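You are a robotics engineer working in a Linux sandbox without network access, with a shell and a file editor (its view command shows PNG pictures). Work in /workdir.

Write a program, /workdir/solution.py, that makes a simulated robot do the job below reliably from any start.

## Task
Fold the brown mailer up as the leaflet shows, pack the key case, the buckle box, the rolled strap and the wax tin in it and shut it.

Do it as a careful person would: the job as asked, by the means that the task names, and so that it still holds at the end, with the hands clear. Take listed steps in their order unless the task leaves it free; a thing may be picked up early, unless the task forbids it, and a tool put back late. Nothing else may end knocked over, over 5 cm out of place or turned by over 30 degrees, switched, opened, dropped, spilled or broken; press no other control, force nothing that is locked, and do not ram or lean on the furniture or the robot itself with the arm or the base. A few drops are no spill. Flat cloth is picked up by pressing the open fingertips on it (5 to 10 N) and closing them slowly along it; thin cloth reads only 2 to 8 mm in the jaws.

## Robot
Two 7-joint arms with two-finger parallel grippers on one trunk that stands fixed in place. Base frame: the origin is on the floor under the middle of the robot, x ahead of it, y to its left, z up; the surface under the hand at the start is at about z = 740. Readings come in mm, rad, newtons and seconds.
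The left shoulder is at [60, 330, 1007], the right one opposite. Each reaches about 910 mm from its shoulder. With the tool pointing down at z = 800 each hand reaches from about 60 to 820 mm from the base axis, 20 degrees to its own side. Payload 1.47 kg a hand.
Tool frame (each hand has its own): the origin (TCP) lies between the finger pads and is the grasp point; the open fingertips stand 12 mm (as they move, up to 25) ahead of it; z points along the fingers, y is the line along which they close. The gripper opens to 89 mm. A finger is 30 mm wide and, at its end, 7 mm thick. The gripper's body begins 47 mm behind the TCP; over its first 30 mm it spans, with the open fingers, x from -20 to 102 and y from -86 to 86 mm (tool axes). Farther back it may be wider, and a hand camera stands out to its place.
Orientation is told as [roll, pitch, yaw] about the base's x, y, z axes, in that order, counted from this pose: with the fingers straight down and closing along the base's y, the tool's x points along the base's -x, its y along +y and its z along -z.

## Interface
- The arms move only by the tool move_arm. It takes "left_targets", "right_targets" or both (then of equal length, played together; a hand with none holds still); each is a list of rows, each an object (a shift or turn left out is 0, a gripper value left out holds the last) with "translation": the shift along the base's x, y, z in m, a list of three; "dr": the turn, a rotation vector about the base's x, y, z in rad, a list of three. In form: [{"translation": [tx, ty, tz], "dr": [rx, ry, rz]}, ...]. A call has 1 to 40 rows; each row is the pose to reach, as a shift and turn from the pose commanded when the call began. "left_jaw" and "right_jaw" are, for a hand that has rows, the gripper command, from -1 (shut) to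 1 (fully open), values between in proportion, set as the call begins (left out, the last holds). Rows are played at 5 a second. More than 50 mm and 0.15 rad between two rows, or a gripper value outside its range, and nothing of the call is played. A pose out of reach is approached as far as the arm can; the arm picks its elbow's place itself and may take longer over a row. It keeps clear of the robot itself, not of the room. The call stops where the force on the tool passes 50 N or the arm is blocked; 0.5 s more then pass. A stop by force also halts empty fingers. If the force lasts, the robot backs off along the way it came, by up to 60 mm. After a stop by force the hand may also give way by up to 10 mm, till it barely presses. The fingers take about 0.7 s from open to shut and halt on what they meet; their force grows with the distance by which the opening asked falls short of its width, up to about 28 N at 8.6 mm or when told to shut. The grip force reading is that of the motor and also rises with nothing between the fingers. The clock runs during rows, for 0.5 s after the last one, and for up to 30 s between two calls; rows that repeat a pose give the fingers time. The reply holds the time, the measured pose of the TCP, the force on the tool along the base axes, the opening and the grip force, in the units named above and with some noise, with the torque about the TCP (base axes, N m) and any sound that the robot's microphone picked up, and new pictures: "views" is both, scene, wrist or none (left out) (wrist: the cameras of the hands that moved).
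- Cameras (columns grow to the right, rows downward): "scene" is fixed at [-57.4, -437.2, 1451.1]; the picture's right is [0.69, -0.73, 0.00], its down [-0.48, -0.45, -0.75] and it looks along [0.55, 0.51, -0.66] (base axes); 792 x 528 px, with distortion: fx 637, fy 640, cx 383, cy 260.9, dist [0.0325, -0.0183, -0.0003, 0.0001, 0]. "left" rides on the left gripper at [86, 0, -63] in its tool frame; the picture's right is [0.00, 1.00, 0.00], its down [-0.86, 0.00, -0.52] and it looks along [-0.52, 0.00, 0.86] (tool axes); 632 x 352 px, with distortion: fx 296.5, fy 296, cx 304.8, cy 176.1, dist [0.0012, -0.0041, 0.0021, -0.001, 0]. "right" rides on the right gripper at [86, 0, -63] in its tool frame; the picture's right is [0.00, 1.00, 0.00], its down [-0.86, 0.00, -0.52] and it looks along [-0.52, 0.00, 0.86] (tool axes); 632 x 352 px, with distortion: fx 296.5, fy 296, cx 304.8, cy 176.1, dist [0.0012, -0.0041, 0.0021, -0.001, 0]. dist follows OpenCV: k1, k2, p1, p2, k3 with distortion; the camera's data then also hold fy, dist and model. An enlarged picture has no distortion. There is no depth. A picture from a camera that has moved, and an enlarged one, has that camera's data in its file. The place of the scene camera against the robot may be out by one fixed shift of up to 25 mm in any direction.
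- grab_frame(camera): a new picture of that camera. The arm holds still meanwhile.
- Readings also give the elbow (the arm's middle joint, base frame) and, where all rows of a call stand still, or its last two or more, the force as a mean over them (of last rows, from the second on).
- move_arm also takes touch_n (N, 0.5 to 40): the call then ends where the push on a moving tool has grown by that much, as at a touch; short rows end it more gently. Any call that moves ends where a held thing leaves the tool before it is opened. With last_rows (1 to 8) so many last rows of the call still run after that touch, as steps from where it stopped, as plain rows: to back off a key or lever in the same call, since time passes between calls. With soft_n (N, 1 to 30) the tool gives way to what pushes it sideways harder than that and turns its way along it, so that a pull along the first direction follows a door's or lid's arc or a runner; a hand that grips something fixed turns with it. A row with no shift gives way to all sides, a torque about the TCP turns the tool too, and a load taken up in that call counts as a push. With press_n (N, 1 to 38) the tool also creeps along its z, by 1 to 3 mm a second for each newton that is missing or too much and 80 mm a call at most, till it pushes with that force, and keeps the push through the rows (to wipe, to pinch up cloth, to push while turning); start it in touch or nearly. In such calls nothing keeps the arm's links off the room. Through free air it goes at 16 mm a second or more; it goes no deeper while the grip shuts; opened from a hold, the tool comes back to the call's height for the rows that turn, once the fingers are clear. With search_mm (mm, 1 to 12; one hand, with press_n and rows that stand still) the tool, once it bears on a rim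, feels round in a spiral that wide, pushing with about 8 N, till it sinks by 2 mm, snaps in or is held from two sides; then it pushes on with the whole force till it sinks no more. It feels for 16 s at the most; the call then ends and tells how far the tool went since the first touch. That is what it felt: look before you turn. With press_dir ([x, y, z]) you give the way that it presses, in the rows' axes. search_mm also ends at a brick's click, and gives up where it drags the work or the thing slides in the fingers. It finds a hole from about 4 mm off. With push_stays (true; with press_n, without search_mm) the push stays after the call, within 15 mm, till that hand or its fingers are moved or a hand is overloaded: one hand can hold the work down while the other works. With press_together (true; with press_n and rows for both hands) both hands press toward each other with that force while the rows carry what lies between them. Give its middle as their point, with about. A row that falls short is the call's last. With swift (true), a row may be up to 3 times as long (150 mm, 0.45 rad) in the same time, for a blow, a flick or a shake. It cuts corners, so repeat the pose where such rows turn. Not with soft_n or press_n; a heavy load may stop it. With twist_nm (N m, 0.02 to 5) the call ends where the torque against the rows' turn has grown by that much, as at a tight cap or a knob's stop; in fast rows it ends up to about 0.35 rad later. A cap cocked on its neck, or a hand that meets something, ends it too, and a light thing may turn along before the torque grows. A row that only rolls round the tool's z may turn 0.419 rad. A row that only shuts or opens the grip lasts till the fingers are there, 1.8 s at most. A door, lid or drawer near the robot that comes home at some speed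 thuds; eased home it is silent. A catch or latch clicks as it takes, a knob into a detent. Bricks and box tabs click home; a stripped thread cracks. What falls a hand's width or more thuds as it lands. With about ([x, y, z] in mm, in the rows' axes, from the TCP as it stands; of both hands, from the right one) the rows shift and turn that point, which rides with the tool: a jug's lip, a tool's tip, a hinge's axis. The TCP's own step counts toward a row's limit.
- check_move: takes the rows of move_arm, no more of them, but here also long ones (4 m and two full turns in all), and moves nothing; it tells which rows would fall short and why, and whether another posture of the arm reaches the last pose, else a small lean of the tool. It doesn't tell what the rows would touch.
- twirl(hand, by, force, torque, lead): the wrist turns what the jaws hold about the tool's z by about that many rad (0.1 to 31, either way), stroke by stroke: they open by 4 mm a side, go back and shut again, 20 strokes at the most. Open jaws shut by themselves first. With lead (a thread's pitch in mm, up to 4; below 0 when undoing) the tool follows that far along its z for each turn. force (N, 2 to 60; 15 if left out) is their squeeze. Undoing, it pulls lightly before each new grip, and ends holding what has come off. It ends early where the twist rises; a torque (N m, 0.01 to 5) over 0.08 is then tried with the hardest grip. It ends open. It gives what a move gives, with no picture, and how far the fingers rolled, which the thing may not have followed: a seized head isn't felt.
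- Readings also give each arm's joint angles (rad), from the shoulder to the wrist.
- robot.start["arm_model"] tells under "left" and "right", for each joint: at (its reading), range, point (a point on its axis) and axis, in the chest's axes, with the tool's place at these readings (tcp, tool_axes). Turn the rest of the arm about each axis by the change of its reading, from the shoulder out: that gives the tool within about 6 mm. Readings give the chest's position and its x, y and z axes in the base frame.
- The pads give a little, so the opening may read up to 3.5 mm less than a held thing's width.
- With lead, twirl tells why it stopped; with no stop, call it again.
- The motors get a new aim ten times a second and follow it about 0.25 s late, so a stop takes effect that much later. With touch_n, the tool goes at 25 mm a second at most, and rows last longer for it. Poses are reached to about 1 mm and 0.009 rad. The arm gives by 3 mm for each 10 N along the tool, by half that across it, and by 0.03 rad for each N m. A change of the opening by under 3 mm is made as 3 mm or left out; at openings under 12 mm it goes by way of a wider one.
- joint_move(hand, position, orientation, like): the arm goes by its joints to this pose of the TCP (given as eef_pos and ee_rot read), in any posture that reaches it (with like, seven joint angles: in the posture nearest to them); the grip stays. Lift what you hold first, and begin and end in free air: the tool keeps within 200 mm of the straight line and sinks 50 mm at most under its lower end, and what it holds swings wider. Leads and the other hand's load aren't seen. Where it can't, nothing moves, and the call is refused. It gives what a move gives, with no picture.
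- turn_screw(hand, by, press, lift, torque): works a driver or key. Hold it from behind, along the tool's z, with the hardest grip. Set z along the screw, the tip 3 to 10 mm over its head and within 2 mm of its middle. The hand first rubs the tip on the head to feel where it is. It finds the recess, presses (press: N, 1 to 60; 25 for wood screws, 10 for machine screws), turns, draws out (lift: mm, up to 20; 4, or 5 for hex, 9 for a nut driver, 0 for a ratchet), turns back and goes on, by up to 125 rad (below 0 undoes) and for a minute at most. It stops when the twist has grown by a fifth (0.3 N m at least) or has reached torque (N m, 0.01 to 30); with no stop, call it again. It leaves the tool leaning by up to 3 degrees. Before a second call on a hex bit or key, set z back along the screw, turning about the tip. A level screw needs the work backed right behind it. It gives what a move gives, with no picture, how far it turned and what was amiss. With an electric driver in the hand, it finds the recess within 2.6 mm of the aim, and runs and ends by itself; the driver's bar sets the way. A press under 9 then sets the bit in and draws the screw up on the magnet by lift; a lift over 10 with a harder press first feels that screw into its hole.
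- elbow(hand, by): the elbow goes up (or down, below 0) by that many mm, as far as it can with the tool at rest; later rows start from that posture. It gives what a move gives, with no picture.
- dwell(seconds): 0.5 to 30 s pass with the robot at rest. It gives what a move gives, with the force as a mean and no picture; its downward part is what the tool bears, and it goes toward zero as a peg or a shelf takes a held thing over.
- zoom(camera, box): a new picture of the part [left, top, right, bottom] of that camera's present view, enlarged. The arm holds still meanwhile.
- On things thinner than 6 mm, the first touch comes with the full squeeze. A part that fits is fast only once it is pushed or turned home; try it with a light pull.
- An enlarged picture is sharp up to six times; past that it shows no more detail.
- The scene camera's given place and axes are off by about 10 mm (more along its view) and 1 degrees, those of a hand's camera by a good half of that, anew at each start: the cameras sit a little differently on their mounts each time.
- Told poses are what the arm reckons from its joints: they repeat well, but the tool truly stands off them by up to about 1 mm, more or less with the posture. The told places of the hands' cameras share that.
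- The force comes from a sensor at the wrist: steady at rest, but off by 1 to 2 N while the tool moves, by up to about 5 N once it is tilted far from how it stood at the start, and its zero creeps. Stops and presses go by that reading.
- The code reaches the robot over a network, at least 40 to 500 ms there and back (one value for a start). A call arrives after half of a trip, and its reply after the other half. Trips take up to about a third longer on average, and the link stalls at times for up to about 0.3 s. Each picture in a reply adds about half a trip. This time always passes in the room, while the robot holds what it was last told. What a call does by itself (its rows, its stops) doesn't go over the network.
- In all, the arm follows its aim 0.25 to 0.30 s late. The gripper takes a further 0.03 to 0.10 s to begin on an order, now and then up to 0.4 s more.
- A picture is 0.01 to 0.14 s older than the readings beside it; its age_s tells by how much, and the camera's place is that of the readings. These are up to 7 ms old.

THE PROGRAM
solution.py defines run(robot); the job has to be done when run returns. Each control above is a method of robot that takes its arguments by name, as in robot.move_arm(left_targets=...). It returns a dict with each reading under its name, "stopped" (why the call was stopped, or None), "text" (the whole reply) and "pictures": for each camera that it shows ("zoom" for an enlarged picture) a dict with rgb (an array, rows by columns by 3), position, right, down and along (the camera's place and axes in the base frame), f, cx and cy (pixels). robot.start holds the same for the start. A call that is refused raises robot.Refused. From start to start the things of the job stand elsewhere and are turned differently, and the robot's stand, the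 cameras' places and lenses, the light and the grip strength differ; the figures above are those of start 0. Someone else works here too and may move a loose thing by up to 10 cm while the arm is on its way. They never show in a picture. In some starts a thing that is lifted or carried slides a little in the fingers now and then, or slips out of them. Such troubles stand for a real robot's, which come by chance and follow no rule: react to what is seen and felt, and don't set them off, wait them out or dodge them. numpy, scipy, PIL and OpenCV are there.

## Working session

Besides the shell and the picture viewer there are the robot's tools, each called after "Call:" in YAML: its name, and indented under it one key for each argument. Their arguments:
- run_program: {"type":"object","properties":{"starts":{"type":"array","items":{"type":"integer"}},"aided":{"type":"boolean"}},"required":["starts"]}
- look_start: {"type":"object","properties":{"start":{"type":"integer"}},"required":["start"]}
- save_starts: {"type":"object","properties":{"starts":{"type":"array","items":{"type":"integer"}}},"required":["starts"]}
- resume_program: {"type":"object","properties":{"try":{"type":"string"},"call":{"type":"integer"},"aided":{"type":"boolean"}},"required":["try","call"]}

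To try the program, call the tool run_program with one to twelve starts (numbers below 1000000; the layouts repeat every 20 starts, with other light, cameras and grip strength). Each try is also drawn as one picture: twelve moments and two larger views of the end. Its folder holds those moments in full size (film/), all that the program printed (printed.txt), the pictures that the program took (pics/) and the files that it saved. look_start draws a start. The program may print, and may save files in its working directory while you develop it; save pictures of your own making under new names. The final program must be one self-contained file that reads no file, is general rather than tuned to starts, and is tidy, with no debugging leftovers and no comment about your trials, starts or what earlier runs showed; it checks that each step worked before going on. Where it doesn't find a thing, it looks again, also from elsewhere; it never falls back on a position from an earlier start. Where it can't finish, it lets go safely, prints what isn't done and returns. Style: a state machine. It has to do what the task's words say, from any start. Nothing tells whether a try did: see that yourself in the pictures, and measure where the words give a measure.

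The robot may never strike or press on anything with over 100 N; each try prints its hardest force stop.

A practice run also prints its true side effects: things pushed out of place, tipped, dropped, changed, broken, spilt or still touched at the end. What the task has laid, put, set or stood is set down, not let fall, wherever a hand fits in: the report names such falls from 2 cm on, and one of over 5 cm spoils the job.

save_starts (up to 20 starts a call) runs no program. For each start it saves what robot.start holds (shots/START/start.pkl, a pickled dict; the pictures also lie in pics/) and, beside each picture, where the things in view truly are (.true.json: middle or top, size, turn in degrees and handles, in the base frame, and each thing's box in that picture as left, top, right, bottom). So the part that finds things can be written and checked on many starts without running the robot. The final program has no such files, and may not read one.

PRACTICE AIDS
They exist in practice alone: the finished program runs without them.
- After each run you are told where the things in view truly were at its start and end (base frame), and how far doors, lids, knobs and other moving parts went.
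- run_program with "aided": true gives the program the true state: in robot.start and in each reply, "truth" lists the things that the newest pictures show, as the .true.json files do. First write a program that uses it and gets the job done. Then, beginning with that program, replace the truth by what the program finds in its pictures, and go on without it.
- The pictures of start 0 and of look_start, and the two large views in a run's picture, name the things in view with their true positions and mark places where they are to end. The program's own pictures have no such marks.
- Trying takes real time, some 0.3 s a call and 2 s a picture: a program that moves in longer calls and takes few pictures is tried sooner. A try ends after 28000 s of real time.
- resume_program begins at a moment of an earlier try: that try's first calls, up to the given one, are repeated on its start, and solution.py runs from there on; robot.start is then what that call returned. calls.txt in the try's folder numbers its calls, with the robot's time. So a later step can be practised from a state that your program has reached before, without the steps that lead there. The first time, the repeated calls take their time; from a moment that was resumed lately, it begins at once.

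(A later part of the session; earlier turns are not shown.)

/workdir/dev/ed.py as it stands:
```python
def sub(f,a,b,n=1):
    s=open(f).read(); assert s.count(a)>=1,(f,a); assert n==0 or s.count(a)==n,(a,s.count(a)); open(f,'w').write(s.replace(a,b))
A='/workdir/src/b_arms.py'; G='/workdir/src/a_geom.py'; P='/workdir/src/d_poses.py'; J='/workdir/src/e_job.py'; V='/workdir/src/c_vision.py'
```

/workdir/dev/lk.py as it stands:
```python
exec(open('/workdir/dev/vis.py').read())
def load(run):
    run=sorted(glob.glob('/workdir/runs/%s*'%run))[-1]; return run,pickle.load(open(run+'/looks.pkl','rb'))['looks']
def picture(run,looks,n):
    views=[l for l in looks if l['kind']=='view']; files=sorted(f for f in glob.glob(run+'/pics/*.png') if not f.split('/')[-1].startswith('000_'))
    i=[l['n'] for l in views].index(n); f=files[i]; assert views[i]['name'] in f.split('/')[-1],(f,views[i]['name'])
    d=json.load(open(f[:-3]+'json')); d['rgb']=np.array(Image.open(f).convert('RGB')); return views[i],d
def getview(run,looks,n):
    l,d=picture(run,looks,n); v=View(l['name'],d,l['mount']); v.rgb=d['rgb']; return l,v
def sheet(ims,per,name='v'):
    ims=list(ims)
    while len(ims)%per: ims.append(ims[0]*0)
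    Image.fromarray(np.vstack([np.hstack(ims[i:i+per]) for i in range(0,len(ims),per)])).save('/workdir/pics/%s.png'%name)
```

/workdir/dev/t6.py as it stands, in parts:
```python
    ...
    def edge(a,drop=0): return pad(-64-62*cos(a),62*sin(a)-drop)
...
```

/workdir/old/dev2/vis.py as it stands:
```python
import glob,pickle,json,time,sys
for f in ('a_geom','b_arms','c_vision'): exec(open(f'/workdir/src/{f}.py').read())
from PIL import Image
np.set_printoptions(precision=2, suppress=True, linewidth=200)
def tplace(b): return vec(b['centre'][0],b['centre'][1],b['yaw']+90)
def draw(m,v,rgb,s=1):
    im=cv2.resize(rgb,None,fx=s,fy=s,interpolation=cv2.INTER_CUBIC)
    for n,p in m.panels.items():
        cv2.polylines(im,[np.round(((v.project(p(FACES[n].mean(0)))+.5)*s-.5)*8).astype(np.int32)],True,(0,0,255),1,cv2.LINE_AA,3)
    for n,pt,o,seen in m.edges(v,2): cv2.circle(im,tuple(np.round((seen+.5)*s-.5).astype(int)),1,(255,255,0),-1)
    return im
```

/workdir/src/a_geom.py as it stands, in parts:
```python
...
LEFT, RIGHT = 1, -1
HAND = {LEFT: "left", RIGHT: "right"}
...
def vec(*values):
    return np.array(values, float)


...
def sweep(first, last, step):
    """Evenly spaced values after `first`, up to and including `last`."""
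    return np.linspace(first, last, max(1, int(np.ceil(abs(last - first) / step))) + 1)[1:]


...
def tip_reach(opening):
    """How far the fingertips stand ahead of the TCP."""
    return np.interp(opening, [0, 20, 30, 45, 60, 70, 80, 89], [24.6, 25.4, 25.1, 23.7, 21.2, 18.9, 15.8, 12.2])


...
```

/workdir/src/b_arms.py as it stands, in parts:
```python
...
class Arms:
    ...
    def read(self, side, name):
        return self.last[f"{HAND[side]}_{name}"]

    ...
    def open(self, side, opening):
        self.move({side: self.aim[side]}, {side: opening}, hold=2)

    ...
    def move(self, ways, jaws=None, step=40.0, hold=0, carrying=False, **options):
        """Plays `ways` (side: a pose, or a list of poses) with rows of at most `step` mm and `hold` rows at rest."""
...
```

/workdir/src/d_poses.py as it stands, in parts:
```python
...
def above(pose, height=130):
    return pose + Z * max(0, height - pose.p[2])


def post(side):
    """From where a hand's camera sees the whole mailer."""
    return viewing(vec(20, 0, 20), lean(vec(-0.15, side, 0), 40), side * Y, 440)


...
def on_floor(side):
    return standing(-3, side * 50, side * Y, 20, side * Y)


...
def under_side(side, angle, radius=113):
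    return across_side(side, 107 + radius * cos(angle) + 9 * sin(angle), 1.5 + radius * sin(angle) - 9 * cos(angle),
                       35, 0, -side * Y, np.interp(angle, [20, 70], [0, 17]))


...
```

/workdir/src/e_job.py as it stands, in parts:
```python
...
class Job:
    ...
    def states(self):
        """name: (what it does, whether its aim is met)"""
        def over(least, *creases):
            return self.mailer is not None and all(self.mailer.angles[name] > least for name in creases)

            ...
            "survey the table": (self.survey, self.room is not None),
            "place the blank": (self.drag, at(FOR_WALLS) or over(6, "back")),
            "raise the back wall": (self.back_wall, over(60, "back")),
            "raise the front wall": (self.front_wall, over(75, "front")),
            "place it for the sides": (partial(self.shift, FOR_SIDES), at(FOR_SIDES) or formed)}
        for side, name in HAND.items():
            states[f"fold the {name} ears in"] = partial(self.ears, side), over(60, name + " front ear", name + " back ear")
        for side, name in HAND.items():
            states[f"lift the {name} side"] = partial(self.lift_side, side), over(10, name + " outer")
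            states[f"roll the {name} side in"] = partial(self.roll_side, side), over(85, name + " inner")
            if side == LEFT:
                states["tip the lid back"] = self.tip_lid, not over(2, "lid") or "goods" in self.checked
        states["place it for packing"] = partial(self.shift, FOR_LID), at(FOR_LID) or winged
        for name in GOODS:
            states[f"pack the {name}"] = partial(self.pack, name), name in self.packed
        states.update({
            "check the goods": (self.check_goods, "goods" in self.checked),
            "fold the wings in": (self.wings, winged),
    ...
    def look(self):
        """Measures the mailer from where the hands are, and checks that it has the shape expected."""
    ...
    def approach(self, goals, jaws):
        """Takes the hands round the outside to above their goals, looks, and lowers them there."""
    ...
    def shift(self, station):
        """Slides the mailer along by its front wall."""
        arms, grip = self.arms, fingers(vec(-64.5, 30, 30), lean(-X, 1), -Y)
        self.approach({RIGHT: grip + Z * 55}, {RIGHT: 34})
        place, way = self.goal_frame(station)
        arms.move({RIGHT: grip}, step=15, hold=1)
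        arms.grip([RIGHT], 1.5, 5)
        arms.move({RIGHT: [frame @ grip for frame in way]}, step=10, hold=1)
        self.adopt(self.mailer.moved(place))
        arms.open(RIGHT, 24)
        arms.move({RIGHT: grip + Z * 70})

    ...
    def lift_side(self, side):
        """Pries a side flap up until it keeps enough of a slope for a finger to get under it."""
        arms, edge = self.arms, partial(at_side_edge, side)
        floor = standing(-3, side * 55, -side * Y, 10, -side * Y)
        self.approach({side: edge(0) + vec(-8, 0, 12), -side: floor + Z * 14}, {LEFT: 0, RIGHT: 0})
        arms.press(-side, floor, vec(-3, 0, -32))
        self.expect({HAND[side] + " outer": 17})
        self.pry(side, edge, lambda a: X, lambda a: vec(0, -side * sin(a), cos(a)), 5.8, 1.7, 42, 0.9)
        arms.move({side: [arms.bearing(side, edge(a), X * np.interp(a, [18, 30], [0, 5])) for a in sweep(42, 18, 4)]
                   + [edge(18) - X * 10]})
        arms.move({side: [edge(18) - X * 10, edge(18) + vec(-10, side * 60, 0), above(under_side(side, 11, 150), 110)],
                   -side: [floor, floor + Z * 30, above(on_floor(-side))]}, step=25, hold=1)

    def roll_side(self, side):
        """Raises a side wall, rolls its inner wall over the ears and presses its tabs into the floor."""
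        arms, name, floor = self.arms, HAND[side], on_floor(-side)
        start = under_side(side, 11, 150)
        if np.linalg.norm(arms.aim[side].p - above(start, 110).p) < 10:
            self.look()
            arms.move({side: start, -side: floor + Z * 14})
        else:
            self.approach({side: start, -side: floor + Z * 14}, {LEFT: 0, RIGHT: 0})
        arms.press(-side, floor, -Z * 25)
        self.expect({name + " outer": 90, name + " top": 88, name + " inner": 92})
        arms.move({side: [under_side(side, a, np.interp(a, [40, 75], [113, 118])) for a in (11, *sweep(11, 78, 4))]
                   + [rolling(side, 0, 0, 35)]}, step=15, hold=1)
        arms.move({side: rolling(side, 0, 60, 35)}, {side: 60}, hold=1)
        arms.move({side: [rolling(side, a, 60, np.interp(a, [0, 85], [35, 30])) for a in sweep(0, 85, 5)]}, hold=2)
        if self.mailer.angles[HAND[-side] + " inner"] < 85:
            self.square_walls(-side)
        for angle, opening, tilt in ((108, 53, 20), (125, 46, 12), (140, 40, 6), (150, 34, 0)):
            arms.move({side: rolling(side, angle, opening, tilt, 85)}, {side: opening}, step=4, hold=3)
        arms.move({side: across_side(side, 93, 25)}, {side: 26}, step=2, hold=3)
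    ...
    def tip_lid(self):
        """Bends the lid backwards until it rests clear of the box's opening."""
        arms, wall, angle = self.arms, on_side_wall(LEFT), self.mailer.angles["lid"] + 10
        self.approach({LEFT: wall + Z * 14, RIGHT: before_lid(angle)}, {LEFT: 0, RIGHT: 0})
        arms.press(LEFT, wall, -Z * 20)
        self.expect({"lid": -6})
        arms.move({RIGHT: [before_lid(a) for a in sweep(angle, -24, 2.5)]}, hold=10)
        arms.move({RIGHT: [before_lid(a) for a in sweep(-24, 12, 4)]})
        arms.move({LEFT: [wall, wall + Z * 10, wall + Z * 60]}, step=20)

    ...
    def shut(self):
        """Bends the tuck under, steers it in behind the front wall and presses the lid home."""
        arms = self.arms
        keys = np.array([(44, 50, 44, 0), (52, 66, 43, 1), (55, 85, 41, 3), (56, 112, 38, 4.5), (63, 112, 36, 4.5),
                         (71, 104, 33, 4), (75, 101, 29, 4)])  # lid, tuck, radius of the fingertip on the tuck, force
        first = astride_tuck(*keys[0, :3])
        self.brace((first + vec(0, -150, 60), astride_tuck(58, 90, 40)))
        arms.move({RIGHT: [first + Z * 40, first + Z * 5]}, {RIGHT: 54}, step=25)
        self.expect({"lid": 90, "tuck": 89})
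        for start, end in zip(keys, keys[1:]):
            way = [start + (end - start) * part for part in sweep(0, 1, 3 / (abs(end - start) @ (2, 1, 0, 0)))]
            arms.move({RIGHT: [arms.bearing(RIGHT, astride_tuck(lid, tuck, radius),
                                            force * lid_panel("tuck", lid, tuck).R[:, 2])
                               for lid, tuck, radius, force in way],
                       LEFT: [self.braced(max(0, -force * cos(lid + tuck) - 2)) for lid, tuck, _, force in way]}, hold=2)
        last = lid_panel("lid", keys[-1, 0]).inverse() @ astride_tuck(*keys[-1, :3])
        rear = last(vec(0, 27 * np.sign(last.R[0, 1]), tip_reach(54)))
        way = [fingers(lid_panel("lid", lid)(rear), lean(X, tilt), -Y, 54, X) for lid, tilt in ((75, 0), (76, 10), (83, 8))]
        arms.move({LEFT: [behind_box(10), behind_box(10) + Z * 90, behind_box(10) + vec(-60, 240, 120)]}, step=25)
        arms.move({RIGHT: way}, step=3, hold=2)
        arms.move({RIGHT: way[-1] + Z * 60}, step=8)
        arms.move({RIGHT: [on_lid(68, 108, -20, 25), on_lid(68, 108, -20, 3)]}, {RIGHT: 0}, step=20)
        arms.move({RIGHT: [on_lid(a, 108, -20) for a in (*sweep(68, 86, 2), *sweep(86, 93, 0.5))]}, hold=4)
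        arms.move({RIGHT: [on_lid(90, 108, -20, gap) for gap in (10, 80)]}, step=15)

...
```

```bash
cd /workdir && for s in 24 35; do awk '/== fold the wings in/,0' runs/057_start$s/trace.txt | cut -c1-200; echo; done
```

```text
== fold the wings in at call 434 t923
435 t927 L[0 0 0]w40 R[0 -0 0]w40 (502,147,-0) 22/0 
   look [502.  147.6  22.1] misfit 0.082 0.3s err [-0.   0.6  0.1]  GUIDED the mailer is not as expected
444 t942 L[-0 -0 -0]w3 R[0 -0 0]w3 (502,147,-0) 22/0 
445 t947 L[0 -1 1]w3 R[0 1 0]w3 (504,147,0) 22/0 RW=100 LW=99
446 t949 L[1 1 1]w12 R[0 -1 0]w3 (504,146,0) 22/0 LW=92
447 t950 L[-0 1 -0]w12 R[0 -1 0]w3 (504,147,0) 22/0 
448 t952 L[-0 -0 0]w3 R[1 -0 0]w3 (504,148,0) 22/0 LW=100
449 t954 L[0 0 0]w3 R[1 -1 0]w12 (504,149,0) 22/0 RW=93
450 t955 L[0 1 0]w3 R[0 -1 0]w12 (505,149,0) 23/0 
451 t957 L[0 -0 0]w3 R[0 1 0]w3 (505,148,0) 22/0 RW=100
   MOVED wax tin [478.0, 142.0, 752.0] -> [474.0, 141.0, 752.0] 42.0 0
452 t961 L[1 -1 4]w3 R[0 2 1]w3 (506,148,0) 22/0 
453 t963 L[1 0 3]w3 R[1 0 0]w3 (506,148,0) 22/1 RW=91 LW=91
454 t964 L[1 1 2]w14 R[0 -0 1]w3 (506,148,0) 22/0 LW=88
455 t968 L[0 0 0]w14 R[0 -0 1]w3 (506,148,0) 22/0 lid=42
456 t973 L[-0 -1 -0]w0 R[-0 -1 1]w3 (506,148,0) 22/0 
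457 t975 L[1 -0 1]w0 R[-0 -1 1]w3 (506,148,0) 22/0 
458 t977 L[0 -1 1]w0 R[1 -0 0]w14 (504,148,-0) 22/0 RW=88
459 t980 L[-0 -1 1]w0 R[0 0 0]w14 (500,147,-0) 23/0 back=91 lid=40
460 t986 L[-0 0 5]w0 R[0 -0 0]w14 (500,147,-0) 23/0 lid=66
461 t989 L[-0 -1 0]w0 R[0 -0 0]w14 (499,147,-0) 23/0 lid=50
== fold the tuck at call 461 t989
462 t990 L[-1 -1 -0]w56 R[0 -0 0]w14 (499,147,-0) 23/0 
   look [498.2 145.8  23.1] misfit 0.003 0.4s err [-0.8 -1.2  0.1] 
468 t1000 L[-0 -1 -1]w56 R[0 -0 1]w14 (496,146,-0) 23/0 
469 t1003 L[-1 -1 -1]w56 R[0 -1 0]w50 (496,146,-0) 23/0 
470 t1005 L[-1 -1 -1]w56 R[0 -1 0]w3 (496,146,-0) 23/0 lid=44
471 t1007 L[3 -1 -1]w56 R[-4 -1 5]w3 (496,145,-0) 24/0 
472 t1015 L[4 -1 -1]w56 R[-6 -1 5]w3 (497,145,-0) 24/0 lid=46 tuck=95
474 t1022 L[-0 -1 -1]w56 R[0 -0 1]w3 (496,145,-0) 24/0 tuck=52
475 t1024 L[-1 -1 -1]w56 R[0 -0 1]w24 (496,145,-0) 24/0 
== shut the lid at call 476 t1026
   look [494.8 145.   23.6] misfit 0.005 0.4s err [-1.2 -0.  -0.4] 
480 t1034 L[-1 -1 -1]w56 R[0 0 0]w54 (496,145,-0) 24/0 
481 t1037 L[-1 -1 -1]w56 R[0 -0 2]w54 (496,145,-0) 24/0 lid=51 tuck=64
482 t1040 L[1 -1 -1]w56 R[-2 1 2]w55 (496,146,-0) 24/0 lid=54 tuck=82
483 t1044 L[3 -1 -1]w56 R[-3 0 3]w55 (496,145,-0) 24/0 tuck=109
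484 t1046 L[3 -1 -0]w56 R[-3 1 4]w56 (496,145,-0) 24/0 lid=58 tuck=111
485 t1049 L[-0 -1 -1]w56 R[1 0 3]w56 (494,144,-0) 24/0 lid=64 tuck=109
486 t1050 L[-1 -1 -1]w56 R[-1 -1 5]w55 (494,144,-0) 24/0 lid=68
   MOVED key case [527.0, 93.0, 752.0] -> [519.0, 88.0, 752.0] 25.0 0
   MOVED buckle box [447.0, 195.0, 753.0] -> [442.0, 193.0, 753.0] -159.0 0
   MOVED rolled strap [515.0, 168.0, 753.0] -> [508.0, 163.0, 753.0] 43.0 0
   MOVED wax tin [464.0, 136.0, 752.0] -> [456.0, 133.0, 752.0] 41.0 0
488 t1056 L[-1 -1 -1]w56 R[1 0 2]w53 (487,140,-0) 22/0 lid=75 tuck=101 STOP stopped in row 5 (right hand): the held thing left the tool; the commanded pose is now the
   MOVED key case [519.0, 88.0, 752.0] -> [484.0, 71.0, 752.0] 20.0 0
   MOVED buckle box [442.0, 193.0, 753.0] -> [417.0, 186.0, 753.0] -164.0 0
   MOVED rolled strap [508.0, 163.0, 753.0] -> [481.0, 149.0, 753.0] 38.0 0
   MOVED wax tin [456.0, 133.0, 752.0] -> [426.0, 124.0, 752.0] 36.0 0
489 t1062 L[-1 -1 -1]w56 R[4 -0 8]w55 (457,127,-0) 17/0 lid=91 tuck=89
490 t1064 L[-1 -1 -1]w56 R[0 -0 0]w53 (456,126,-0) 17/0  STOP stopped in row 3 (right hand): the held thing left the tool; the commanded pose is now the
492 t1068 L[-1 -1 -1]w56 R[0 0 0]w0 (456,126,-0) 17/0 
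493 t1074 L[-1 -1 -1]w56 R[0 -1 5]w0 (456,126,-0) 17/0 
494 t1076 L[-1 -1 -1]w56 R[0 0 0]w0 (456,126,-0) 17/0 
== check the box at call 494 t1076
   measure [455.8 125.9  16.4] misfit 0.010 3.3s err [-0.2 -0.1 -0.6] 

== fold the wings in at call 396 t899
397 t902 L[-0 1 1]w40 R[-0 -0 0]w40 (503,150,-0) 22/0 
   look [504.  149.9  22.2] misfit 0.084 0.4s err [ 1.  -0.1  0.2]  GUIDED the mailer is not as expected
406 t919 L[-0 1 1]w3 R[-0 -0 -0]w3 (502,150,0) 22/0 lid=-0
407 t925 L[-0 -2 1]w3 R[-0 2 -0]w3 (504,150,0) 22/0 RW=100 LW=99
408 t926 L[-0 1 1]w12 R[-0 -1 -0]w3 (504,149,0) 22/0 LW=93
409 t928 L[-0 2 0]w12 R[-0 -1 -0]w3 (504,151,0) 22/0 
410 t930 L[-0 0 1]w3 R[-0 0 -0]w3 (504,151,0) 22/0 LW=100
411 t931 L[-0 1 1]w3 R[-0 -1 -0]w12 (504,153,0) 22/0 RW=92
412 t933 L[0 2 1]w3 R[-1 -1 -0]w12 (506,152,0) 23/0 
413 t935 L[0 -0 1]w3 R[-1 1 -0]w3 (506,151,0) 23/0 RW=100
   MOVED wax tin [478.0, 144.0, 752.0] -> [474.0, 144.0, 752.0] -109.0 0
414 t939 L[-0 -2 2]w3 R[-1 3 -0]w3 (505,151,0) 22/0 
415 t941 L[-0 -1 2]w3 R[-1 3 -0]w3 (505,151,0) 22/0 RW=91 LW=90
416 t942 L[-0 1 1]w14 R[-0 -1 1]w3 (507,151,0) 22/1 LW=88
417 t946 L[-0 0 1]w14 R[-0 -0 0]w3 (506,151,0) 22/0 lid=42
418 t951 L[-0 1 1]w0 R[-0 -0 -0]w3 (506,151,0) 22/0 
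419 t954 L[2 1 4]w0 R[-1 -0 -0]w3 (505,151,0) 22/0 
420 t955 L[1 1 4]w0 R[-0 0 -0]w14 (505,151,-0) 22/0 RW=88
421 t959 L[1 1 3]w0 R[0 -0 -0]w14 (503,150,-0) 23/0 back=91
422 t964 L[1 0 5]w0 R[-0 -0 -0]w14 (503,150,-0) 23/0 lid=68
423 t968 L[-0 1 1]w0 R[-0 -0 -0]w14 (502,150,-0) 23/0 lid=51
== fold the tuck at call 423 t968
424 t969 L[-0 1 1]w56 R[-0 -0 -0]w14 (502,150,-0) 23/0 
   look [502.2 149.   22.5] misfit 0.004 0.3s err [ 0.2 -1.  -0.5] 
430 t980 L[0 1 1]w56 R[-1 1 -0]w14 (499,149,-0) 23/0 
431 t983 L[-0 1 1]w56 R[-1 0 -0]w50 (499,149,-0) 23/0 
432 t985 L[-0 1 1]w56 R[-1 1 -0]w3 (499,149,-0) 23/0 lid=44
433 t987 L[3 2 2]w56 R[-5 -0 5]w3 (499,148,0) 23/0 
434 t995 L[6 1 0]w56 R[-8 -1 4]w3 (499,149,-0) 23/0 lid=46 tuck=95
436 t1002 L[0 1 1]w56 R[-1 0 1]w3 (498,149,-0) 23/0 tuck=53
437 t1004 L[-0 1 1]w56 R[-1 0 -0]w24 (498,149,-0) 23/0 
== shut the lid at call 438 t1007
   look [498.4 148.1  22.7] misfit 0.006 0.3s err [ 0.4 -0.9 -0.3] 
442 t1015 L[-0 1 1]w56 R[-0 -0 -0]w54 (498,149,-0) 23/0 
443 t1019 L[-0 1 1]w56 R[-1 0 1]w54 (497,149,-0) 23/0 lid=50 tuck=68
444 t1022 L[1 1 1]w56 R[-2 -0 2]w54 (498,148,-0) 23/0 lid=54 tuck=86
445 t1025 L[3 2 2]w56 R[-4 0 1]w55 (498,148,-0) 23/0 tuck=111
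446 t1027 L[3 2 2]w56 R[-2 -0 3]w55 (498,148,-0) 23/0 lid=58 tuck=113
447 t1030 L[1 1 2]w56 R[0 0 2]w56 (497,148,-0) 23/0 lid=64 tuck=111
448 t1032 L[0 1 1]w56 R[-1 -1 4]w56 (497,148,-0) 23/0 lid=67 tuck=110
   MOVED key case [527.0, 97.0, 752.0] -> [515.0, 89.0, 752.0] 23.0 0
   MOVED buckle box [451.0, 198.0, 753.0] -> [441.0, 195.0, 753.0] 20.0 0
   MOVED rolled strap [518.0, 171.0, 753.0] -> [508.0, 165.0, 753.0] -126.0 0
   MOVED wax tin [467.0, 140.0, 752.0] -> [455.0, 135.0, 752.0] -111.0 0
450 t1039 L[-0 1 2]w56 R[2 0 2]w54 (485,141,-0) 21/0 lid=76 tuck=100 STOP stopped in row 7 (right hand): the held thing left the tool; the commanded pose is now the
   MOVED key case [515.0, 89.0, 752.0] -> [482.0, 72.0, 752.0] 18.0 0
   MOVED buckle box [441.0, 195.0, 753.0] -> [418.0, 187.0, 753.0] 15.0 0
   MOVED rolled strap [508.0, 165.0, 753.0] -> [482.0, 151.0, 753.0] -131.0 0
   MOVED wax tin [455.0, 135.0, 752.0] -> [427.0, 126.0, 752.0] -116.0 0
451 t1045 L[-0 1 1]w56 R[4 -0 8]w56 (458,128,-0) 16/0 lid=91 tuck=89
452 t1046 L[-0 1 1]w56 R[-0 -0 -0]w54 (457,128,-0) 16/0  STOP stopped in row 3 (right hand): the held thing left the tool; the commanded pose is now the
454 t1051 L[-0 1 1]w56 R[0 0 -0]w0 (457,128,-0) 16/0 
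455 t1057 L[-0 1 1]w56 R[1 -0 3]w0 (457,128,-0) 16/0 
456 t1059 L[-0 1 1]w56 R[-0 -0 -1]w0 (457,128,-0) 16/0 
== check the box at call 456 t1059
   measure [457.6 127.1  15.9] misfit 0.014 3.4s err [ 0.6 -0.9 -0.1] 
```

```bash
cd /workdir && awk '/== lift the left side/,/== tip the lid/' runs/057_start35/trace.txt | cut -c1-200; cat dev/t33.py
```

```text
== lift the left side at call 149 t384
   look [469.1 209.1  18.1] misfit 0.002 0.4s err [0.1 0.1 0.1] 
158 t403 L[-0 0 1]w0 R[-1 -1 17]w0 (469,209,-0) 18/0 
159 t405 L[-0 0 1]w0 R[1 -1 22]w0 (469,209,-0) 18/0 
161 t408 L[-2 1 7]w0 R[1 -1 22]w0 (469,209,-0) 18/0 
162 t411 L[-3 1 1]w0 R[1 -1 22]w0 (469,209,-0) 18/0 
163 t412 L[-5 1 0]w0 R[1 -1 22]w0 (469,209,-0) 18/0 
164 t414 L[-5 1 -0]w0 R[2 -0 22]w0 (469,209,-0) 18/0 LO=4
165 t417 L[-5 0 -0]w0 R[3 0 22]w0 (469,209,-0) 18/0 LO=8
166 t419 L[-5 0 -1]w0 R[3 0 22]w0 (469,209,-0) 18/0 LT=3 LO=13
167 t421 L[-6 1 -1]w0 R[3 0 22]w0 (469,209,-0) 18/0 LO=21
168 t424 L[-5 1 -0]w0 R[3 0 22]w0 (469,209,-0) 18/0 LO=32
169 t426 L[-5 1 0]w0 R[3 0 22]w0 (469,209,-0) 18/0 LO=41
170 t430 L[-5 1 0]w0 R[3 0 22]w0 (470,209,-0) 18/0 
171 t432 L[0 0 0]w0 R[3 0 22]w0 (469,209,-0) 18/0 LT=1 LI=1 LO=17
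172 t437 L[-0 1 0]w0 R[-1 -0 -0]w0 (469,209,-0) 18/0 
== roll the left side in at call 172 t437
   look [469.2 210.1  17.4] misfit 0.002 0.3s err [ 0.2  1.1 -0.6] 
177 t443 L[-0 0 1]w0 R[-2 -1 20]w0 (470,209,-0) 18/0 
178 t444 L[-0 0 1]w0 R[-2 -0 26]w0 (470,209,-0) 18/0 
179 t450 L[0 2 1]w0 R[-2 -0 26]w0 (470,209,-0) 18/0 LT=6 LI=6 LO=81 LFE=88
180 t451 L[-1 1 1]w60 R[-2 0 26]w0 (470,209,-0) 18/0 
181 t456 L[0 2 4]w60 R[-2 -0 26]w0 (470,209,-0) 18/0 LBE=99 LT=43 LI=37 LO=92 LFE=101
182 t458 L[0 1 3]w60 R[-1 0 -0]w0 (470,209,-0) 18/0 
183 t460 L[-0 1 3]w60 R[-1 -0 -0]w0 (470,209,-0) 18/0 LFE=98
184 t462 L[0 2 3]w60 R[-0 -0 3]w0 (470,209,-0) 18/0 LFE=94 front=86
185 t464 L[-0 2 3]w60 R[-1 -0 -1]w0 (470,208,-0) 18/0 LFE=91
187 t470 L[-0 1 2]w60 R[-2 -1 3]w0 (470,208,-0) 18/0 LBE=90
188 t472 L[0 0 2]w54 R[-2 -1 3]w0 (470,209,-0) 18/0 LT=65 LI=42
189 t474 L[1 -0 2]w47 R[-2 -0 3]w0 (471,209,-0) 18/0 LT=86 LO=89
190 t476 L[-0 -0 2]w40 R[-1 -0 2]w0 (472,210,-0) 17/0 LT=98 LI=45
191 t477 L[1 -1 2]w34 R[-1 -0 2]w0 (471,211,-0) 17/0 LI=54
192 t479 L[0 2 4]w25 R[-1 -0 2]w0 (472,212,-0) 17/0 LI=62
193 t482 L[-1 -1 6]w20 R[-1 -0 1]w0 (473,211,-0) 17/0 LT=83 LI=83
194 t485 L[0 1 0]w10 R[-2 -0 1]w0 (472,210,0) 18/0 RBE=72 LT=70 LI=110
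195 t488 L[-6 3 16]w10 R[-1 -0 0]w0 (474,209,-0) 17/0 
196 t489 L[-0 0 0]w30 R[-1 0 0]w0 (474,209,-0) 17/0 LT=76 LI=103
198 t493 L[-0 0 0]w0 R[-1 -0 -0]w0 (474,209,-0) 17/0 
200 t496 L[1 1 16]w0 R[-1 0 -0]w0 (474,210,-0) 17/0 LT=82 LI=98 heard: click, click
201 t497 L[-2 -0 23]w0 R[-1 0 -0]w0 (474,210,-0) 17/0 LT=87 LI=92
203 t501 L[-0 0 1]w0 R[-1 0 -0]w0 (473,211,-0) 18/0 back=90
== tip the lid back at call 204 t504
exec(open('/workdir/dev/view.py').read().split("if __"+"name__")[0])
for run in sorted(glob.glob('/workdir/runs/%s*'%sys.argv[1])):
    log=pickle.load(open(run+'/log.pkl','rb')); line=''; last=None
    for e in log:
        if not e['tag'].startswith('lift') or e['what']!='move_arm': continue
        side=0 if 'left' in e['tag'] else 1; n=('left','right')[side]
        F,H=state(e); T=H[side][0]; tip=T(vec(0,0,tip_reach(0)))
        if abs(tip[0]+75.5)>9.5 or tip[2]>75:
            if line: print(run[-7:],last,line); line=''
            continue
        q=folded(n+' inner',e['ang']).inverse()(tip); f=np.array(e.get(n+'_mean force',e[n+'_force']))@F.R; last=n
        line+=f" | {e['ang'][n+' outer']:.0f}: z{q[2]:.1f} y{abs(q[1]):.0f} f{f[0]:.1f},{f[1]:.1f},{f[2]:.1f}"
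```

```bash
cd /workdir && python3 dev/t33.py 057 | cut -c1-420; for s in 24 35 21 39; do grep -A14 '== lift the right side' runs/057_start$s/trace.txt | head -32 | cut -c1-150; echo; done
```

```text
start21 left  | 0: z11.3 y206 f0.3,0.2,0.4 | 0: z11.3 y206 f0.2,0.3,0.2 | 0: z11.5 y206 f0.1,0.3,0.3 | 0: z11.5 y206 f0.1,0.3,0.2 | 0: z1.4 y207 f0.2,0.2,0.3 | 0: z-1.2 y206 f-1.2,0.6,4.7 | 0: z-0.2 y207 f-2.6,0.7,0.2 | 0: z-0.2 y207 f-6.0,1.4,-0.0 | 4: z-0.7 y206 f-6.1,1.2,-0.2 | 8: z-0.5 y206 f-5.0,0.1,-0.6 | 13: z-1.0 y206 f-5.4,1.0,-0.9 | 21: z-1.0 y206 f-5.1,0.3,-1.2 | 32: z-1.0 y206 f-5.3,1.9,-0.2 | 40: z0.6 y2
start21 right  | 0: z11.6 y205 f0.1,0.2,-0.3
start21 right  | 0: z-0.2 y206 f-3.0,1.0,-0.3 | 1: z-0.2 y206 f-5.2,-0.1,-0.3 | 4: z-0.2 y206 f-6.1,0.5,-0.7 | 8: z-0.6 y206 f-4.6,0.2,-0.7 | 13: z-0.7 y206 f-5.1,-0.1,-1.4 | 18: z0.4 y207 f-4.4,-0.3,-1.3 | 26: z1.7 y208 f-4.7,-0.5,-1.5 | 36: z1.9 y208 f-6.9,-1.3,-0.3
start24 left  | 0: z11.4 y206 f0.3,-0.1,0.4 | 0: z11.4 y206 f0.2,-0.1,0.2
start24 left  | 0: z-0.3 y206 f-2.2,0.7,0.0 | 0: z0.0 y206 f-5.8,1.2,0.1 | 4: z-0.2 y206 f-5.3,1.4,-0.4 | 8: z-0.8 y206 f-5.0,0.7,-0.6 | 13: z-0.9 y206 f-5.4,1.1,-0.9 | 21: z-0.3 y205 f-4.9,-0.2,-1.4 | 31: z1.1 y205 f-4.4,1.5,0.1 | 39: z1.4 y206 f-4.4,0.5,-0.8
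start24 right  | 0: z12.6 y206 f0.2,0.0,0.5 | 0: z11.6 y207 f0.4,-0.2,0.1 | 0: z11.8 y207 f0.4,-0.2,0.1 | 0: z11.8 y207 f0.4,-0.2,0.3 | 0: z1.5 y207 f0.6,-0.1,0.1 | 0: z-0.4 y206 f-0.0,-0.7,3.3 | 0: z-0.2 y207 f-2.7,0.2,-0.1 | 1: z0.1 y207 f-4.7,0.6,-0.1 | 4: z-0.1 y207 f-6.1,-0.0,-0.6 | 8: z-0.4 y207 f-4.2,-0.3,-0.8 | 12: z-0.8 y207 f-5.0,-0.1,-1.6 | 18: z0.8 y207 f-5.1,-0.5,-0.6 | 2: z56.3 y191 f0.5,-0.3,0.2
start24 right  | 2: z8.8 y205 f0.5,0.4,0.5 | 2: z8.3 y205 f0.8,-0.2,0.1 | 2: z8.4 y205 f0.6,-0.2,0.2 | 2: z8.4 y205 f0.9,-0.1,0.2 | 2: z-1.2 y205 f0.6,-0.3,0.2 | 2: z-4.1 y205 f0.6,-0.4,3.0 | 2: z-4.1 y205 f-6.6,-0.5,2.8 | 2: z-4.2 y205 f-4.5,-0.8,1.7 | 2: z-4.1 y206 f-6.3,-1.6,2.8 | 2: z-4.2 y206 f-4.5,-0.8,1.8 | 2: z-4.2 y206 f-4.4,-0.8,1.7 | 5: z-4.2 y205 f-4.5,-0.6,0.3 | 9: z-4.2 y205 f-4.6,-0.4,0.0 | 15: z-4.3 y
start24 right  | 6: z2.3 y205 f0.8,-0.4,0.4
start24 right  | 6: z-9.8 y206 f-2.1,0.1,0.4 | 6: z-9.7 y206 f-6.6,-0.2,0.2 | 6: z-9.7 y206 f-5.2,-0.8,0.3 | 10: z-9.7 y205 f-4.6,-0.2,-0.1 | 14: z-9.8 y205 f-4.7,0.6,-0.4 | 18: z-9.5 y204 f-3.9,0.2,-0.1 | 24: z-8.1 y205 f-4.8,-0.5,-1.0 | 34: z-7.2 y204 f-4.4,-0.3,-2.0 | 43: z-7.7 y204 f-4.2,-0.4,-0.3
start35 left  | 0: z10.8 y205 f-0.1,0.3,0.5 | 0: z10.8 y205 f-0.1,0.3,0.6
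start35 left  | 0: z1.5 y205 f0.0,0.1,0.5 | 0: z-0.4 y205 f-1.6,0.6,6.7 | 0: z-0.1 y205 f-2.8,1.5,0.8 | 0: z-0.0 y205 f-5.5,0.8,0.4 | 4: z-0.1 y205 f-5.5,0.8,-0.1 | 8: z-0.3 y205 f-5.3,0.3,-0.4 | 13: z-0.6 y204 f-5.3,0.3,-0.8 | 21: z-0.9 y205 f-6.2,1.4,-0.6 | 32: z-0.2 y205 f-4.8,1.4,-0.1 | 41: z0.1 y205 f-5.4,1.4,0.2
start35 right  | 0: z12.5 y206 f-0.6,0.2,-0.2
start35 right  | 0: z-0.5 y206 f-4.4,0.6,-0.2 | 0: z-0.5 y207 f-6.3,0.5,-0.5 | 4: z-0.8 y207 f-6.0,-0.5,-1.0 | 8: z-1.2 y207 f-7.4,-0.6,-1.4 | 12: z-1.3 y206 f-5.7,-0.6,-1.7 | 1: z41.2 y199 f-2.5,-0.6,-0.9 | 1: z59.3 y190 f-0.6,-0.2,-0.5
start35 right  | 1: z11.9 y206 f-0.2,-0.0,0.0 | 1: z11.4 y206 f-0.5,-0.3,-0.2
start35 right  | 1: z1.6 y206 f-0.6,-0.2,-0.2 | 1: z-1.2 y206 f-1.1,-0.7,2.1 | 1: z-1.3 y206 f-3.3,0.7,-0.4 | 1: z-1.0 y206 f-7.4,0.1,-0.4 | 1: z-1.1 y206 f-6.4,0.3,-0.4 | 5: z-1.6 y207 f-6.3,0.5,-0.9 | 9: z-1.8 y207 f-6.1,0.5,-1.3 | 14: z-2.1 y207 f-5.9,-0.1,-1.5 | 19: z-1.1 y207 f-5.1,-0.7,-2.1 | 28: z-0.6 y207 f-6.6,-1.4,-0.9 | 37: z-0.0 y207 f-6.2,-2.0,-0.3
start39 left  | 0: z-0.7 y205 f-4.8,0.3,-0.3 | 1: z-0.7 y206 f-5.4,-0.4,-0.5 | 0: z-0.6 y206 f-6.5,1.4,-0.0 | 4: z-1.0 y205 f-6.0,0.9,-0.8 | 8: z-1.2 y205 f-5.9,0.9,-1.0 | 13: z-1.2 y205 f-5.2,-0.5,-1.4 | 22: z-1.4 y205 f-5.4,0.2,-1.7 | 32: z-0.6 y205 f-6.2,1.3,-0.7 | 40: z-0.3 y206 f-5.0,0.5,-1.2
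start39 right  | 0: z1.3 y206 f-2.6,-0.5,-0.4 | 1: z1.3 y206 f-5.3,0.0,-0.3 | 4: z1.2 y206 f-6.1,-0.8,-0.8 | 8: z0.8 y206 f-6.0,-0.5,-1.2 | 13: z0.8 y206 f-5.5,-0.0,-1.6 | 19: z1.3 y206 f-4.9,-0.6,-2.2 | 4: z55.3 y192 f0.1,0.1,-0.2
start39 right  | 4: z5.6 y206 f0.1,-0.1,-0.1
start39 right  | 4: z-5.4 y205 f-2.3,-1.0,5.4 | 4: z-4.4 y206 f-1.6,-0.5,0.0 | 4: z-4.3 y206 f-5.9,-0.2,0.1 | 8: z-4.7 y206 f-6.0,0.1,-0.6 | 12: z-4.7 y206 f-5.8,0.2,-0.9 | 17: z-4.8 y205 f-6.6,0.8,-1.4 | 23: z-5.4 y205 f-3.6,0.7,-0.8 | 34: z-5.9 y205 f-4.7,0.6,-2.5 | 44: z-6.0 y205 f-5.9,0.4,-2.6
== lift the right side at call 205 t476
   look [473.4 209.6  17.3] misfit 0.003 0.5s err [-0.6 -1.4  0.3] {'RBE': (80, 70)}
214 t493 L[1 1 27]w0 R[0 -0 0]w0 (474,211,-0) 17/0 
215 t494 L[2 -1 32]w0 R[0 -0 0]w0 (474,211,-0) 17/0 
217 t497 L[3 -1 32]w0 R[-0 -1 3]w0 (474,211,-0) 17/0 
218 t500 L[3 -1 32]w0 R[-3 0 -0]w0 (474,211,-0) 17/0 
219 t501 L[3 -1 32]w0 R[-5 1 -0]w0 (474,211,-0) 17/0 
220 t503 L[3 -1 32]w0 R[-6 0 -1]w0 (474,211,-0) 17/0 RO=4
221 t505 L[3 -1 32]w0 R[-4 -0 -1]w0 (474,211,-0) 17/0 RO=8
222 t507 L[3 -1 32]w0 R[-5 -0 -2]w0 (474,211,-0) 17/0 RO=12 RT=4 RI=3
223 t510 L[3 -1 32]w0 R[-5 -1 -1]w0 (474,211,-0) 18/0 RO=18 back=86 RT=7 RI=5
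224 t512 L[3 -1 32]w0 R[0 -0 0]w0 (474,211,-0) 18/0 RO=2 RT=-0 RI=-0
!!  Trouble('the finger slipped off the edge')
== recover at call 224 t512
225 t514 L[-1 -0 3]w0 R[0 -0 0]w0 (474,211,-0) 18/0 
--
== lift the right side at call 233 t528
   look [475.3 209.1  16.7] misfit 0.002 0.5s err [ 1.3 -1.9 -1.3] {'RBE': (80, 71)} GUIDED None
242 t547 L[-0 0 25]w0 R[1 -0 0]w0 (474,211,-0) 18/0 
243 t548 L[3 0 32]w0 R[1 -0 0]w0 (474,211,-0) 18/0 
245 t552 L[3 0 32]w0 R[1 -0 3]w0 (474,211,-0) 18/0 
246 t554 L[3 -0 32]w0 R[-7 -0 3]w0 (474,211,-0) 18/0 
247 t555 L[3 0 32]w0 R[-5 -1 2]w0 (474,211,-0) 18/0 
248 t557 L[3 0 32]w0 R[-6 -2 3]w0 (474,211,-0) 18/0 
249 t559 L[3 0 32]w0 R[-5 -1 2]w0 (474,211,-0) 18/0 
251 t562 L[3 0 32]w0 R[-5 -1 0]w0 (474,211,-0) 18/0 RO=5
252 t564 L[3 0 32]w0 R[-5 -0 0]w0 (474,211,-0) 18/0 RO=9
253 t566 L[3 0 32]w0 R[-6 -0 -0]w0 (474,211,-0) 18/0 RO=15 RT=2
254 t569 L[3 0 32]w0 R[-4 -1 -1]w0 (474,211,-0) 18/0 RO=20 RT=6 RI=5
255 t571 L[3 0 32]w0 R[-3 -2 -0]w0 (474,211,-0) 18/0 RO=26 RT=9 RI=7
256 t574 L[3 0 32]w0 R[1 -0 0]w0 (474,211,-0) 18/0 RO=6 back=87 RT=-1 RI=-0
--

== lift the right side at call 217 t531
221 t541 L[0 1 1]w0 R[-1 -0 -0]w0 (473,211,-0) 18/0 back=88
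   look [474.9 209.6  17.3] misfit 0.002 0.5s err [ 1.9 -1.4 -0.7] {'RBE': (80, 72)}
226 t547 L[0 1 27]w0 R[-1 -0 -0]w0 (473,211,-0) 18/0 
227 t549 L[1 2 35]w0 R[-1 -0 -0]w0 (473,211,-0) 18/0 
229 t552 L[1 2 35]w0 R[-1 -0 2]w0 (473,211,-0) 18/0 
230 t555 L[2 2 35]w0 R[-4 1 -0]w0 (473,211,-0) 18/0 
231 t556 L[2 2 35]w0 R[-6 0 -0]w0 (473,211,-0) 18/0 
232 t558 L[2 2 35]w0 R[-6 -1 -1]w0 (473,211,-0) 18/0 RO=4
233 t561 L[2 2 35]w0 R[-7 -1 -1]w0 (473,211,-0) 18/0 RO=8
234 t563 L[2 2 35]w0 R[-6 -1 -2]w0 (473,211,-0) 18/0 RO=12 RT=3
235 t565 L[2 2 35]w0 R[-2 -1 -1]w0 (473,211,-0) 18/0 RO=1 RT=-0 RI=0
!!  Trouble('the finger slipped off the edge')
== recover at call 236 t568
237 t570 L[-1 1 4]w0 R[-1 -0 -0]w0 (473,211,-0) 18/0 
--
== lift the right side at call 245 t584
   look [475.2 209.5  17.3] misfit 0.002 0.4s err [ 2.2 -1.5 -0.7] {'RBE': (80, 72)}
254 t604 L[2 1 27]w0 R[-1 -0 -0]w0 (473,211,-0) 18/0 
255 t606 L[2 2 33]w0 R[-1 -0 -0]w0 (473,211,-0) 18/0 
257 t609 L[2 1 33]w0 R[-1 -1 2]w0 (473,211,-0) 18/0 
258 t612 L[2 1 33]w0 R[-3 1 -0]w0 (473,211,-0) 18/0 
259 t613 L[2 1 33]w0 R[-7 0 -0]w0 (473,211,-0) 18/0 
260 t615 L[2 1 33]w0 R[-6 0 -0]w0 (473,211,-0) 18/0 
261 t617 L[2 1 33]w0 R[-6 0 -1]w0 (473,211,-0) 18/0 RO=5
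262 t619 L[2 1 33]w0 R[-6 0 -1]w0 (473,211,-0) 18/0 RO=9
263 t622 L[2 1 33]w0 R[-6 -0 -1]w0 (473,211,-0) 18/0 RO=14 RT=2
264 t624 L[2 1 33]w0 R[-5 -1 -2]w0 (474,211,-0) 18/0 RO=19 RT=6 RI=5
265 t627 L[2 1 33]w0 R[-7 -2 -1]w0 (474,211,-0) 18/0 RBE=74 back=85 RO=28 RT=8
266 t629 L[3 1 32]w0 R[-6 -2 -0]w0 (474,211,-0) 18/0 RBE=81 RO=37 RFE=82
267 t633 L[3 1 33]w0 R[-6 -2 -0]w0 (474,211,-0) 18/0 

== lift the right side at call 219 t489
223 t499 L[-0 0 0]w0 R[0 0 -0]w0 (474,207,-0) 18/0 back=88
   look [473.8 206.4  17.7] misfit 0.002 0.5s err [-0.2 -0.6 -0.3] {'RBE': (79, 73)}
228 t504 L[-0 2 26]w0 R[0 0 -0]w0 (474,207,-0) 18/0 
229 t505 L[4 1 32]w0 R[0 0 -0]w0 (474,207,-0) 18/0 
230 t507 L[4 -0 32]w0 R[0 0 0]w0 (474,207,-0) 18/0 
231 t509 L[4 -0 32]w0 R[-2 -1 4]w0 (474,207,-0) 18/0 
232 t511 L[3 -0 32]w0 R[-3 1 -0]w0 (474,207,-0) 18/0 
233 t512 L[4 -0 32]w0 R[-5 -0 -0]w0 (474,207,-0) 18/0 
234 t514 L[4 -0 32]w0 R[-6 0 -1]w0 (474,207,-0) 18/0 RO=4
235 t516 L[4 -0 32]w0 R[-5 0 -1]w0 (474,207,-0) 18/0 RO=8
236 t518 L[4 -0 32]w0 R[-5 -0 -1]w0 (474,207,-0) 18/0 RO=13 RT=3
237 t520 L[4 -0 32]w0 R[-4 -0 -1]w0 (474,207,-0) 18/0 RO=18 RT=6 RI=5
238 t523 L[4 -0 32]w0 R[-5 -1 -1]w0 (474,207,-0) 18/0 RO=26 RT=9 RI=7 back=85
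239 t525 L[4 -0 31]w0 R[-7 -1 -0]w0 (474,207,-0) 18/0 RO=36 RFE=82 RBE=80

== lift the right side at call 219 t467
223 t478 L[-1 0 -0]w0 R[0 -0 -0]w0 (475,210,-0) 19/0 back=88
   look [475.6 209.4  18.5] misfit 0.001 0.5s err [ 0.6 -0.6 -0.5] {'RBE': (78, 72)}
228 t483 L[-1 -0 26]w0 R[0 -0 -0]w0 (475,210,-0) 19/0 
229 t484 L[3 -0 31]w0 R[0 -0 -0]w0 (475,210,-0) 19/0 
231 t487 L[3 -0 31]w0 R[-3 -1 6]w0 (475,210,-0) 19/0 
232 t489 L[3 -0 31]w0 R[-3 -0 -0]w0 (475,210,-0) 19/0 
233 t490 L[3 -0 31]w0 R[-5 -0 -0]w0 (475,210,-0) 19/0 
234 t492 L[3 -0 31]w0 R[-6 -1 -1]w0 (475,210,-0) 19/0 RO=4
235 t494 L[3 -0 31]w0 R[-6 -1 -1]w0 (475,210,-0) 19/0 RO=8
236 t496 L[3 -0 31]w0 R[-5 -0 -2]w0 (475,210,-0) 19/0 RO=13 RT=2
237 t498 L[3 -0 31]w0 R[-5 -1 -2]w0 (475,210,-0) 19/0 RO=19 RT=6 RI=5
238 t501 L[3 -0 31]w0 R[0 0 -0]w0 (475,210,-0) 19/0 RO=4 RT=-0 RI=-0
!!  Trouble('the finger slipped off the edge')
== recover at call 238 t501
--
== lift the right side at call 247 t516
   look [476.  209.5  18.5] misfit 0.002 0.5s err [ 1.  -0.5 -0.5] {'RBE': (79, 74)}
256 t533 L[-1 1 26]w0 R[0 -0 -0]w0 (475,210,-0) 19/0 
257 t534 L[1 1 32]w0 R[0 -0 -0]w0 (475,210,-0) 19/0 
259 t537 L[1 1 32]w0 R[-2 -1 5]w0 (475,210,-0) 19/0 
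260 t540 L[1 1 32]w0 R[-2 -1 0]w0 (475,210,-0) 19/0 
261 t541 L[1 1 32]w0 R[-6 -0 0]w0 (475,210,-0) 19/0 
262 t543 L[1 1 32]w0 R[-6 0 -1]w0 (475,210,-0) 19/0 RO=8
263 t545 L[1 1 32]w0 R[-6 0 -1]w0 (475,210,-0) 19/0 RO=12
264 t547 L[1 1 32]w0 R[-7 1 -1]w0 (475,210,-0) 19/0 RO=17 RT=2
265 t549 L[1 1 32]w0 R[-4 1 -1]w0 (475,210,-0) 19/0 RO=23 RT=6 RI=4
266 t551 L[1 1 32]w0 R[-5 1 -2]w0 (475,210,-0) 19/0 RFE=82 RO=34 RBE=80
267 t553 L[2 1 32]w0 R[-6 0 -3]w0 (475,210,-0) 19/0 RFE=84 RO=44 RBE=83
269 t559 L[2 0 32]w0 R[0 0 0]w0 (475,210,-0) 19/0 RFE=81 RO=19 RT=0 RI=1 RBE=78
270 t562 L[-1 -0 0]w0 R[-0 0 0]w0 (475,210,-0) 19/0 
```

```bash
cd /workdir && cat > dev/e1.py <<'EOF'
exec(open('/workdir/dev/ed.py').read())
sub(J,'''        self.approach({RIGHT: grip + Z * 55}, {RIGHT: 34})''','''        self.approach({LEFT: post(LEFT), RIGHT: grip + Z * 55}, {RIGHT: 34})''')
sub(J,'''vec(0, 27 * np.sign(last.R[0, 1]), tip_reach(54))''','''vec(0, -27 * np.sign(last.R[0, 1]), tip_reach(54))''')
sub(J,'''sweep(angle, -24, 2.5)''','''sweep(angle, -27, 2.5)''')
sub(J,'''sweep(-24, 12, 4)''','''sweep(-27, 12, 4)''')
sub(J,'''            states[f"lift the {name} side"] = partial(self.lift_side, side), over(10, name + " outer")
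            states[f"roll''','''            states[f"lift the {name} side"] = partial(self.lift_side, side), over(9, name + " outer")
        for side, name in HAND.items():
            states[f"roll''')
sub(J,'''        arms.move({side: [edge(18) - X * 10, edge(18) + vec(-10, side * 60, 0), above(under_side(side, 11, 150), 110)],
                   -side: [floor, floor + Z * 30, above(on_floor(-side))]}, step=25, hold=1)
''','''        arms.move({side: [edge(18) - X * 10, edge(18) + vec(-10, side * 60, 0)], -side: [floor, floor + Z * 30]}, step=25)
''')
sub(J,'''        start = under_side(side, 11, 150)
        if np.linalg.norm(arms.aim[side].p - above(start, 110).p) < 10:
            self.look()
            arms.move({side: start, -side: floor + Z * 14})
        else:
            self.approach({side: start, -side: floor + Z * 14}, {LEFT: 0, RIGHT: 0})
''','''        self.approach({side: under_side(side, 10, 150), -side: floor + Z * 14}, {LEFT: 0, RIGHT: 0})
''')
sub(J,'''for a in (11, *sweep(11, 78, 4))]''','''for a in (10, *sweep(10, 78, 4))]''')
EOF
python3 dev/e1.py; grep -h ' look ' runs/057_*/trace.txt | wc -l; cat dev/vis.py | head -30; cat dev/t36.py
```

```text
75
import glob,pickle,json,time,sys
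for f in ('a_geom','b_arms','c_vision','d_poses'): exec(open(f'/workdir/src/{f}.py').read())
from PIL import Image
np.set_printoptions(precision=2, suppress=True, linewidth=200)
def tplace(b): return vec(b['centre'][0],b['centre'][1],b['yaw']+90)
def draw(m,v,rgb,s=1):
    im=cv2.resize(rgb,None,fx=s,fy=s,interpolation=cv2.INTER_CUBIC)
    for n,p in m.panels.items():
        cv2.polylines(im,[np.round(((v.project(p(FACES[n].mean(0)))+.5)*s-.5)*8).astype(np.int32)],True,(0,0,255),1,cv2.LINE_AA,3)
    for n,pt,o,seen in m.edges(v,2): cv2.circle(im,tuple(np.round((seen+.5)*s-.5).astype(int)),1,(255,255,0),-1)
    return im
exec(open('/workdir/dev/lk.py').read())
from collections import defaultdict
D=defaultdict(list)
for r in sorted(glob.glob('/workdir/runs/057*')):
    run,looks=load(r.split('/')[-1])
    for L in looks:
        if L['kind'] not in('look','measure'): continue
        m=Mailer(L['truth'][0],{**dict.fromkeys(PANELS,0),**L['truth'][1]})
        for n,_ in L['shots']:
            l,v=getview(run,looks,n); G=defaultdict(list)
            for name,pt,out,seen in m.edges(v,10):
                P=m.panels[name](pt); d=v.camera.inverse()(P)[2]; off=(seen-v.project(P))@out*d/296
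                o=np.array(PANELS[name][3]); e=np.roll(o,-1,0); k=np.argmin([abs(np.linalg.norm(pt[:2]-a)+np.linalg.norm(pt[:2]-b)-np.linalg.norm(a-b)) for a,b in zip(o,e)])
                mid=(o[k]+e[k])/2; G[(name.replace('left ','').replace('right ',''),round(mid[0]),round(abs(mid[1])),'fold' if m.angles.get(name,0)>40 else 'flat')].append(off)
            for k,x in G.items():
                if len(x)>2: D[k].append(np.median(x))
for k in sorted(D):
    if len(D[k])>5: print(k,len(D[k]),'%.1f +- %.1f'%(np.mean(D[k]),np.std(D[k])))
```

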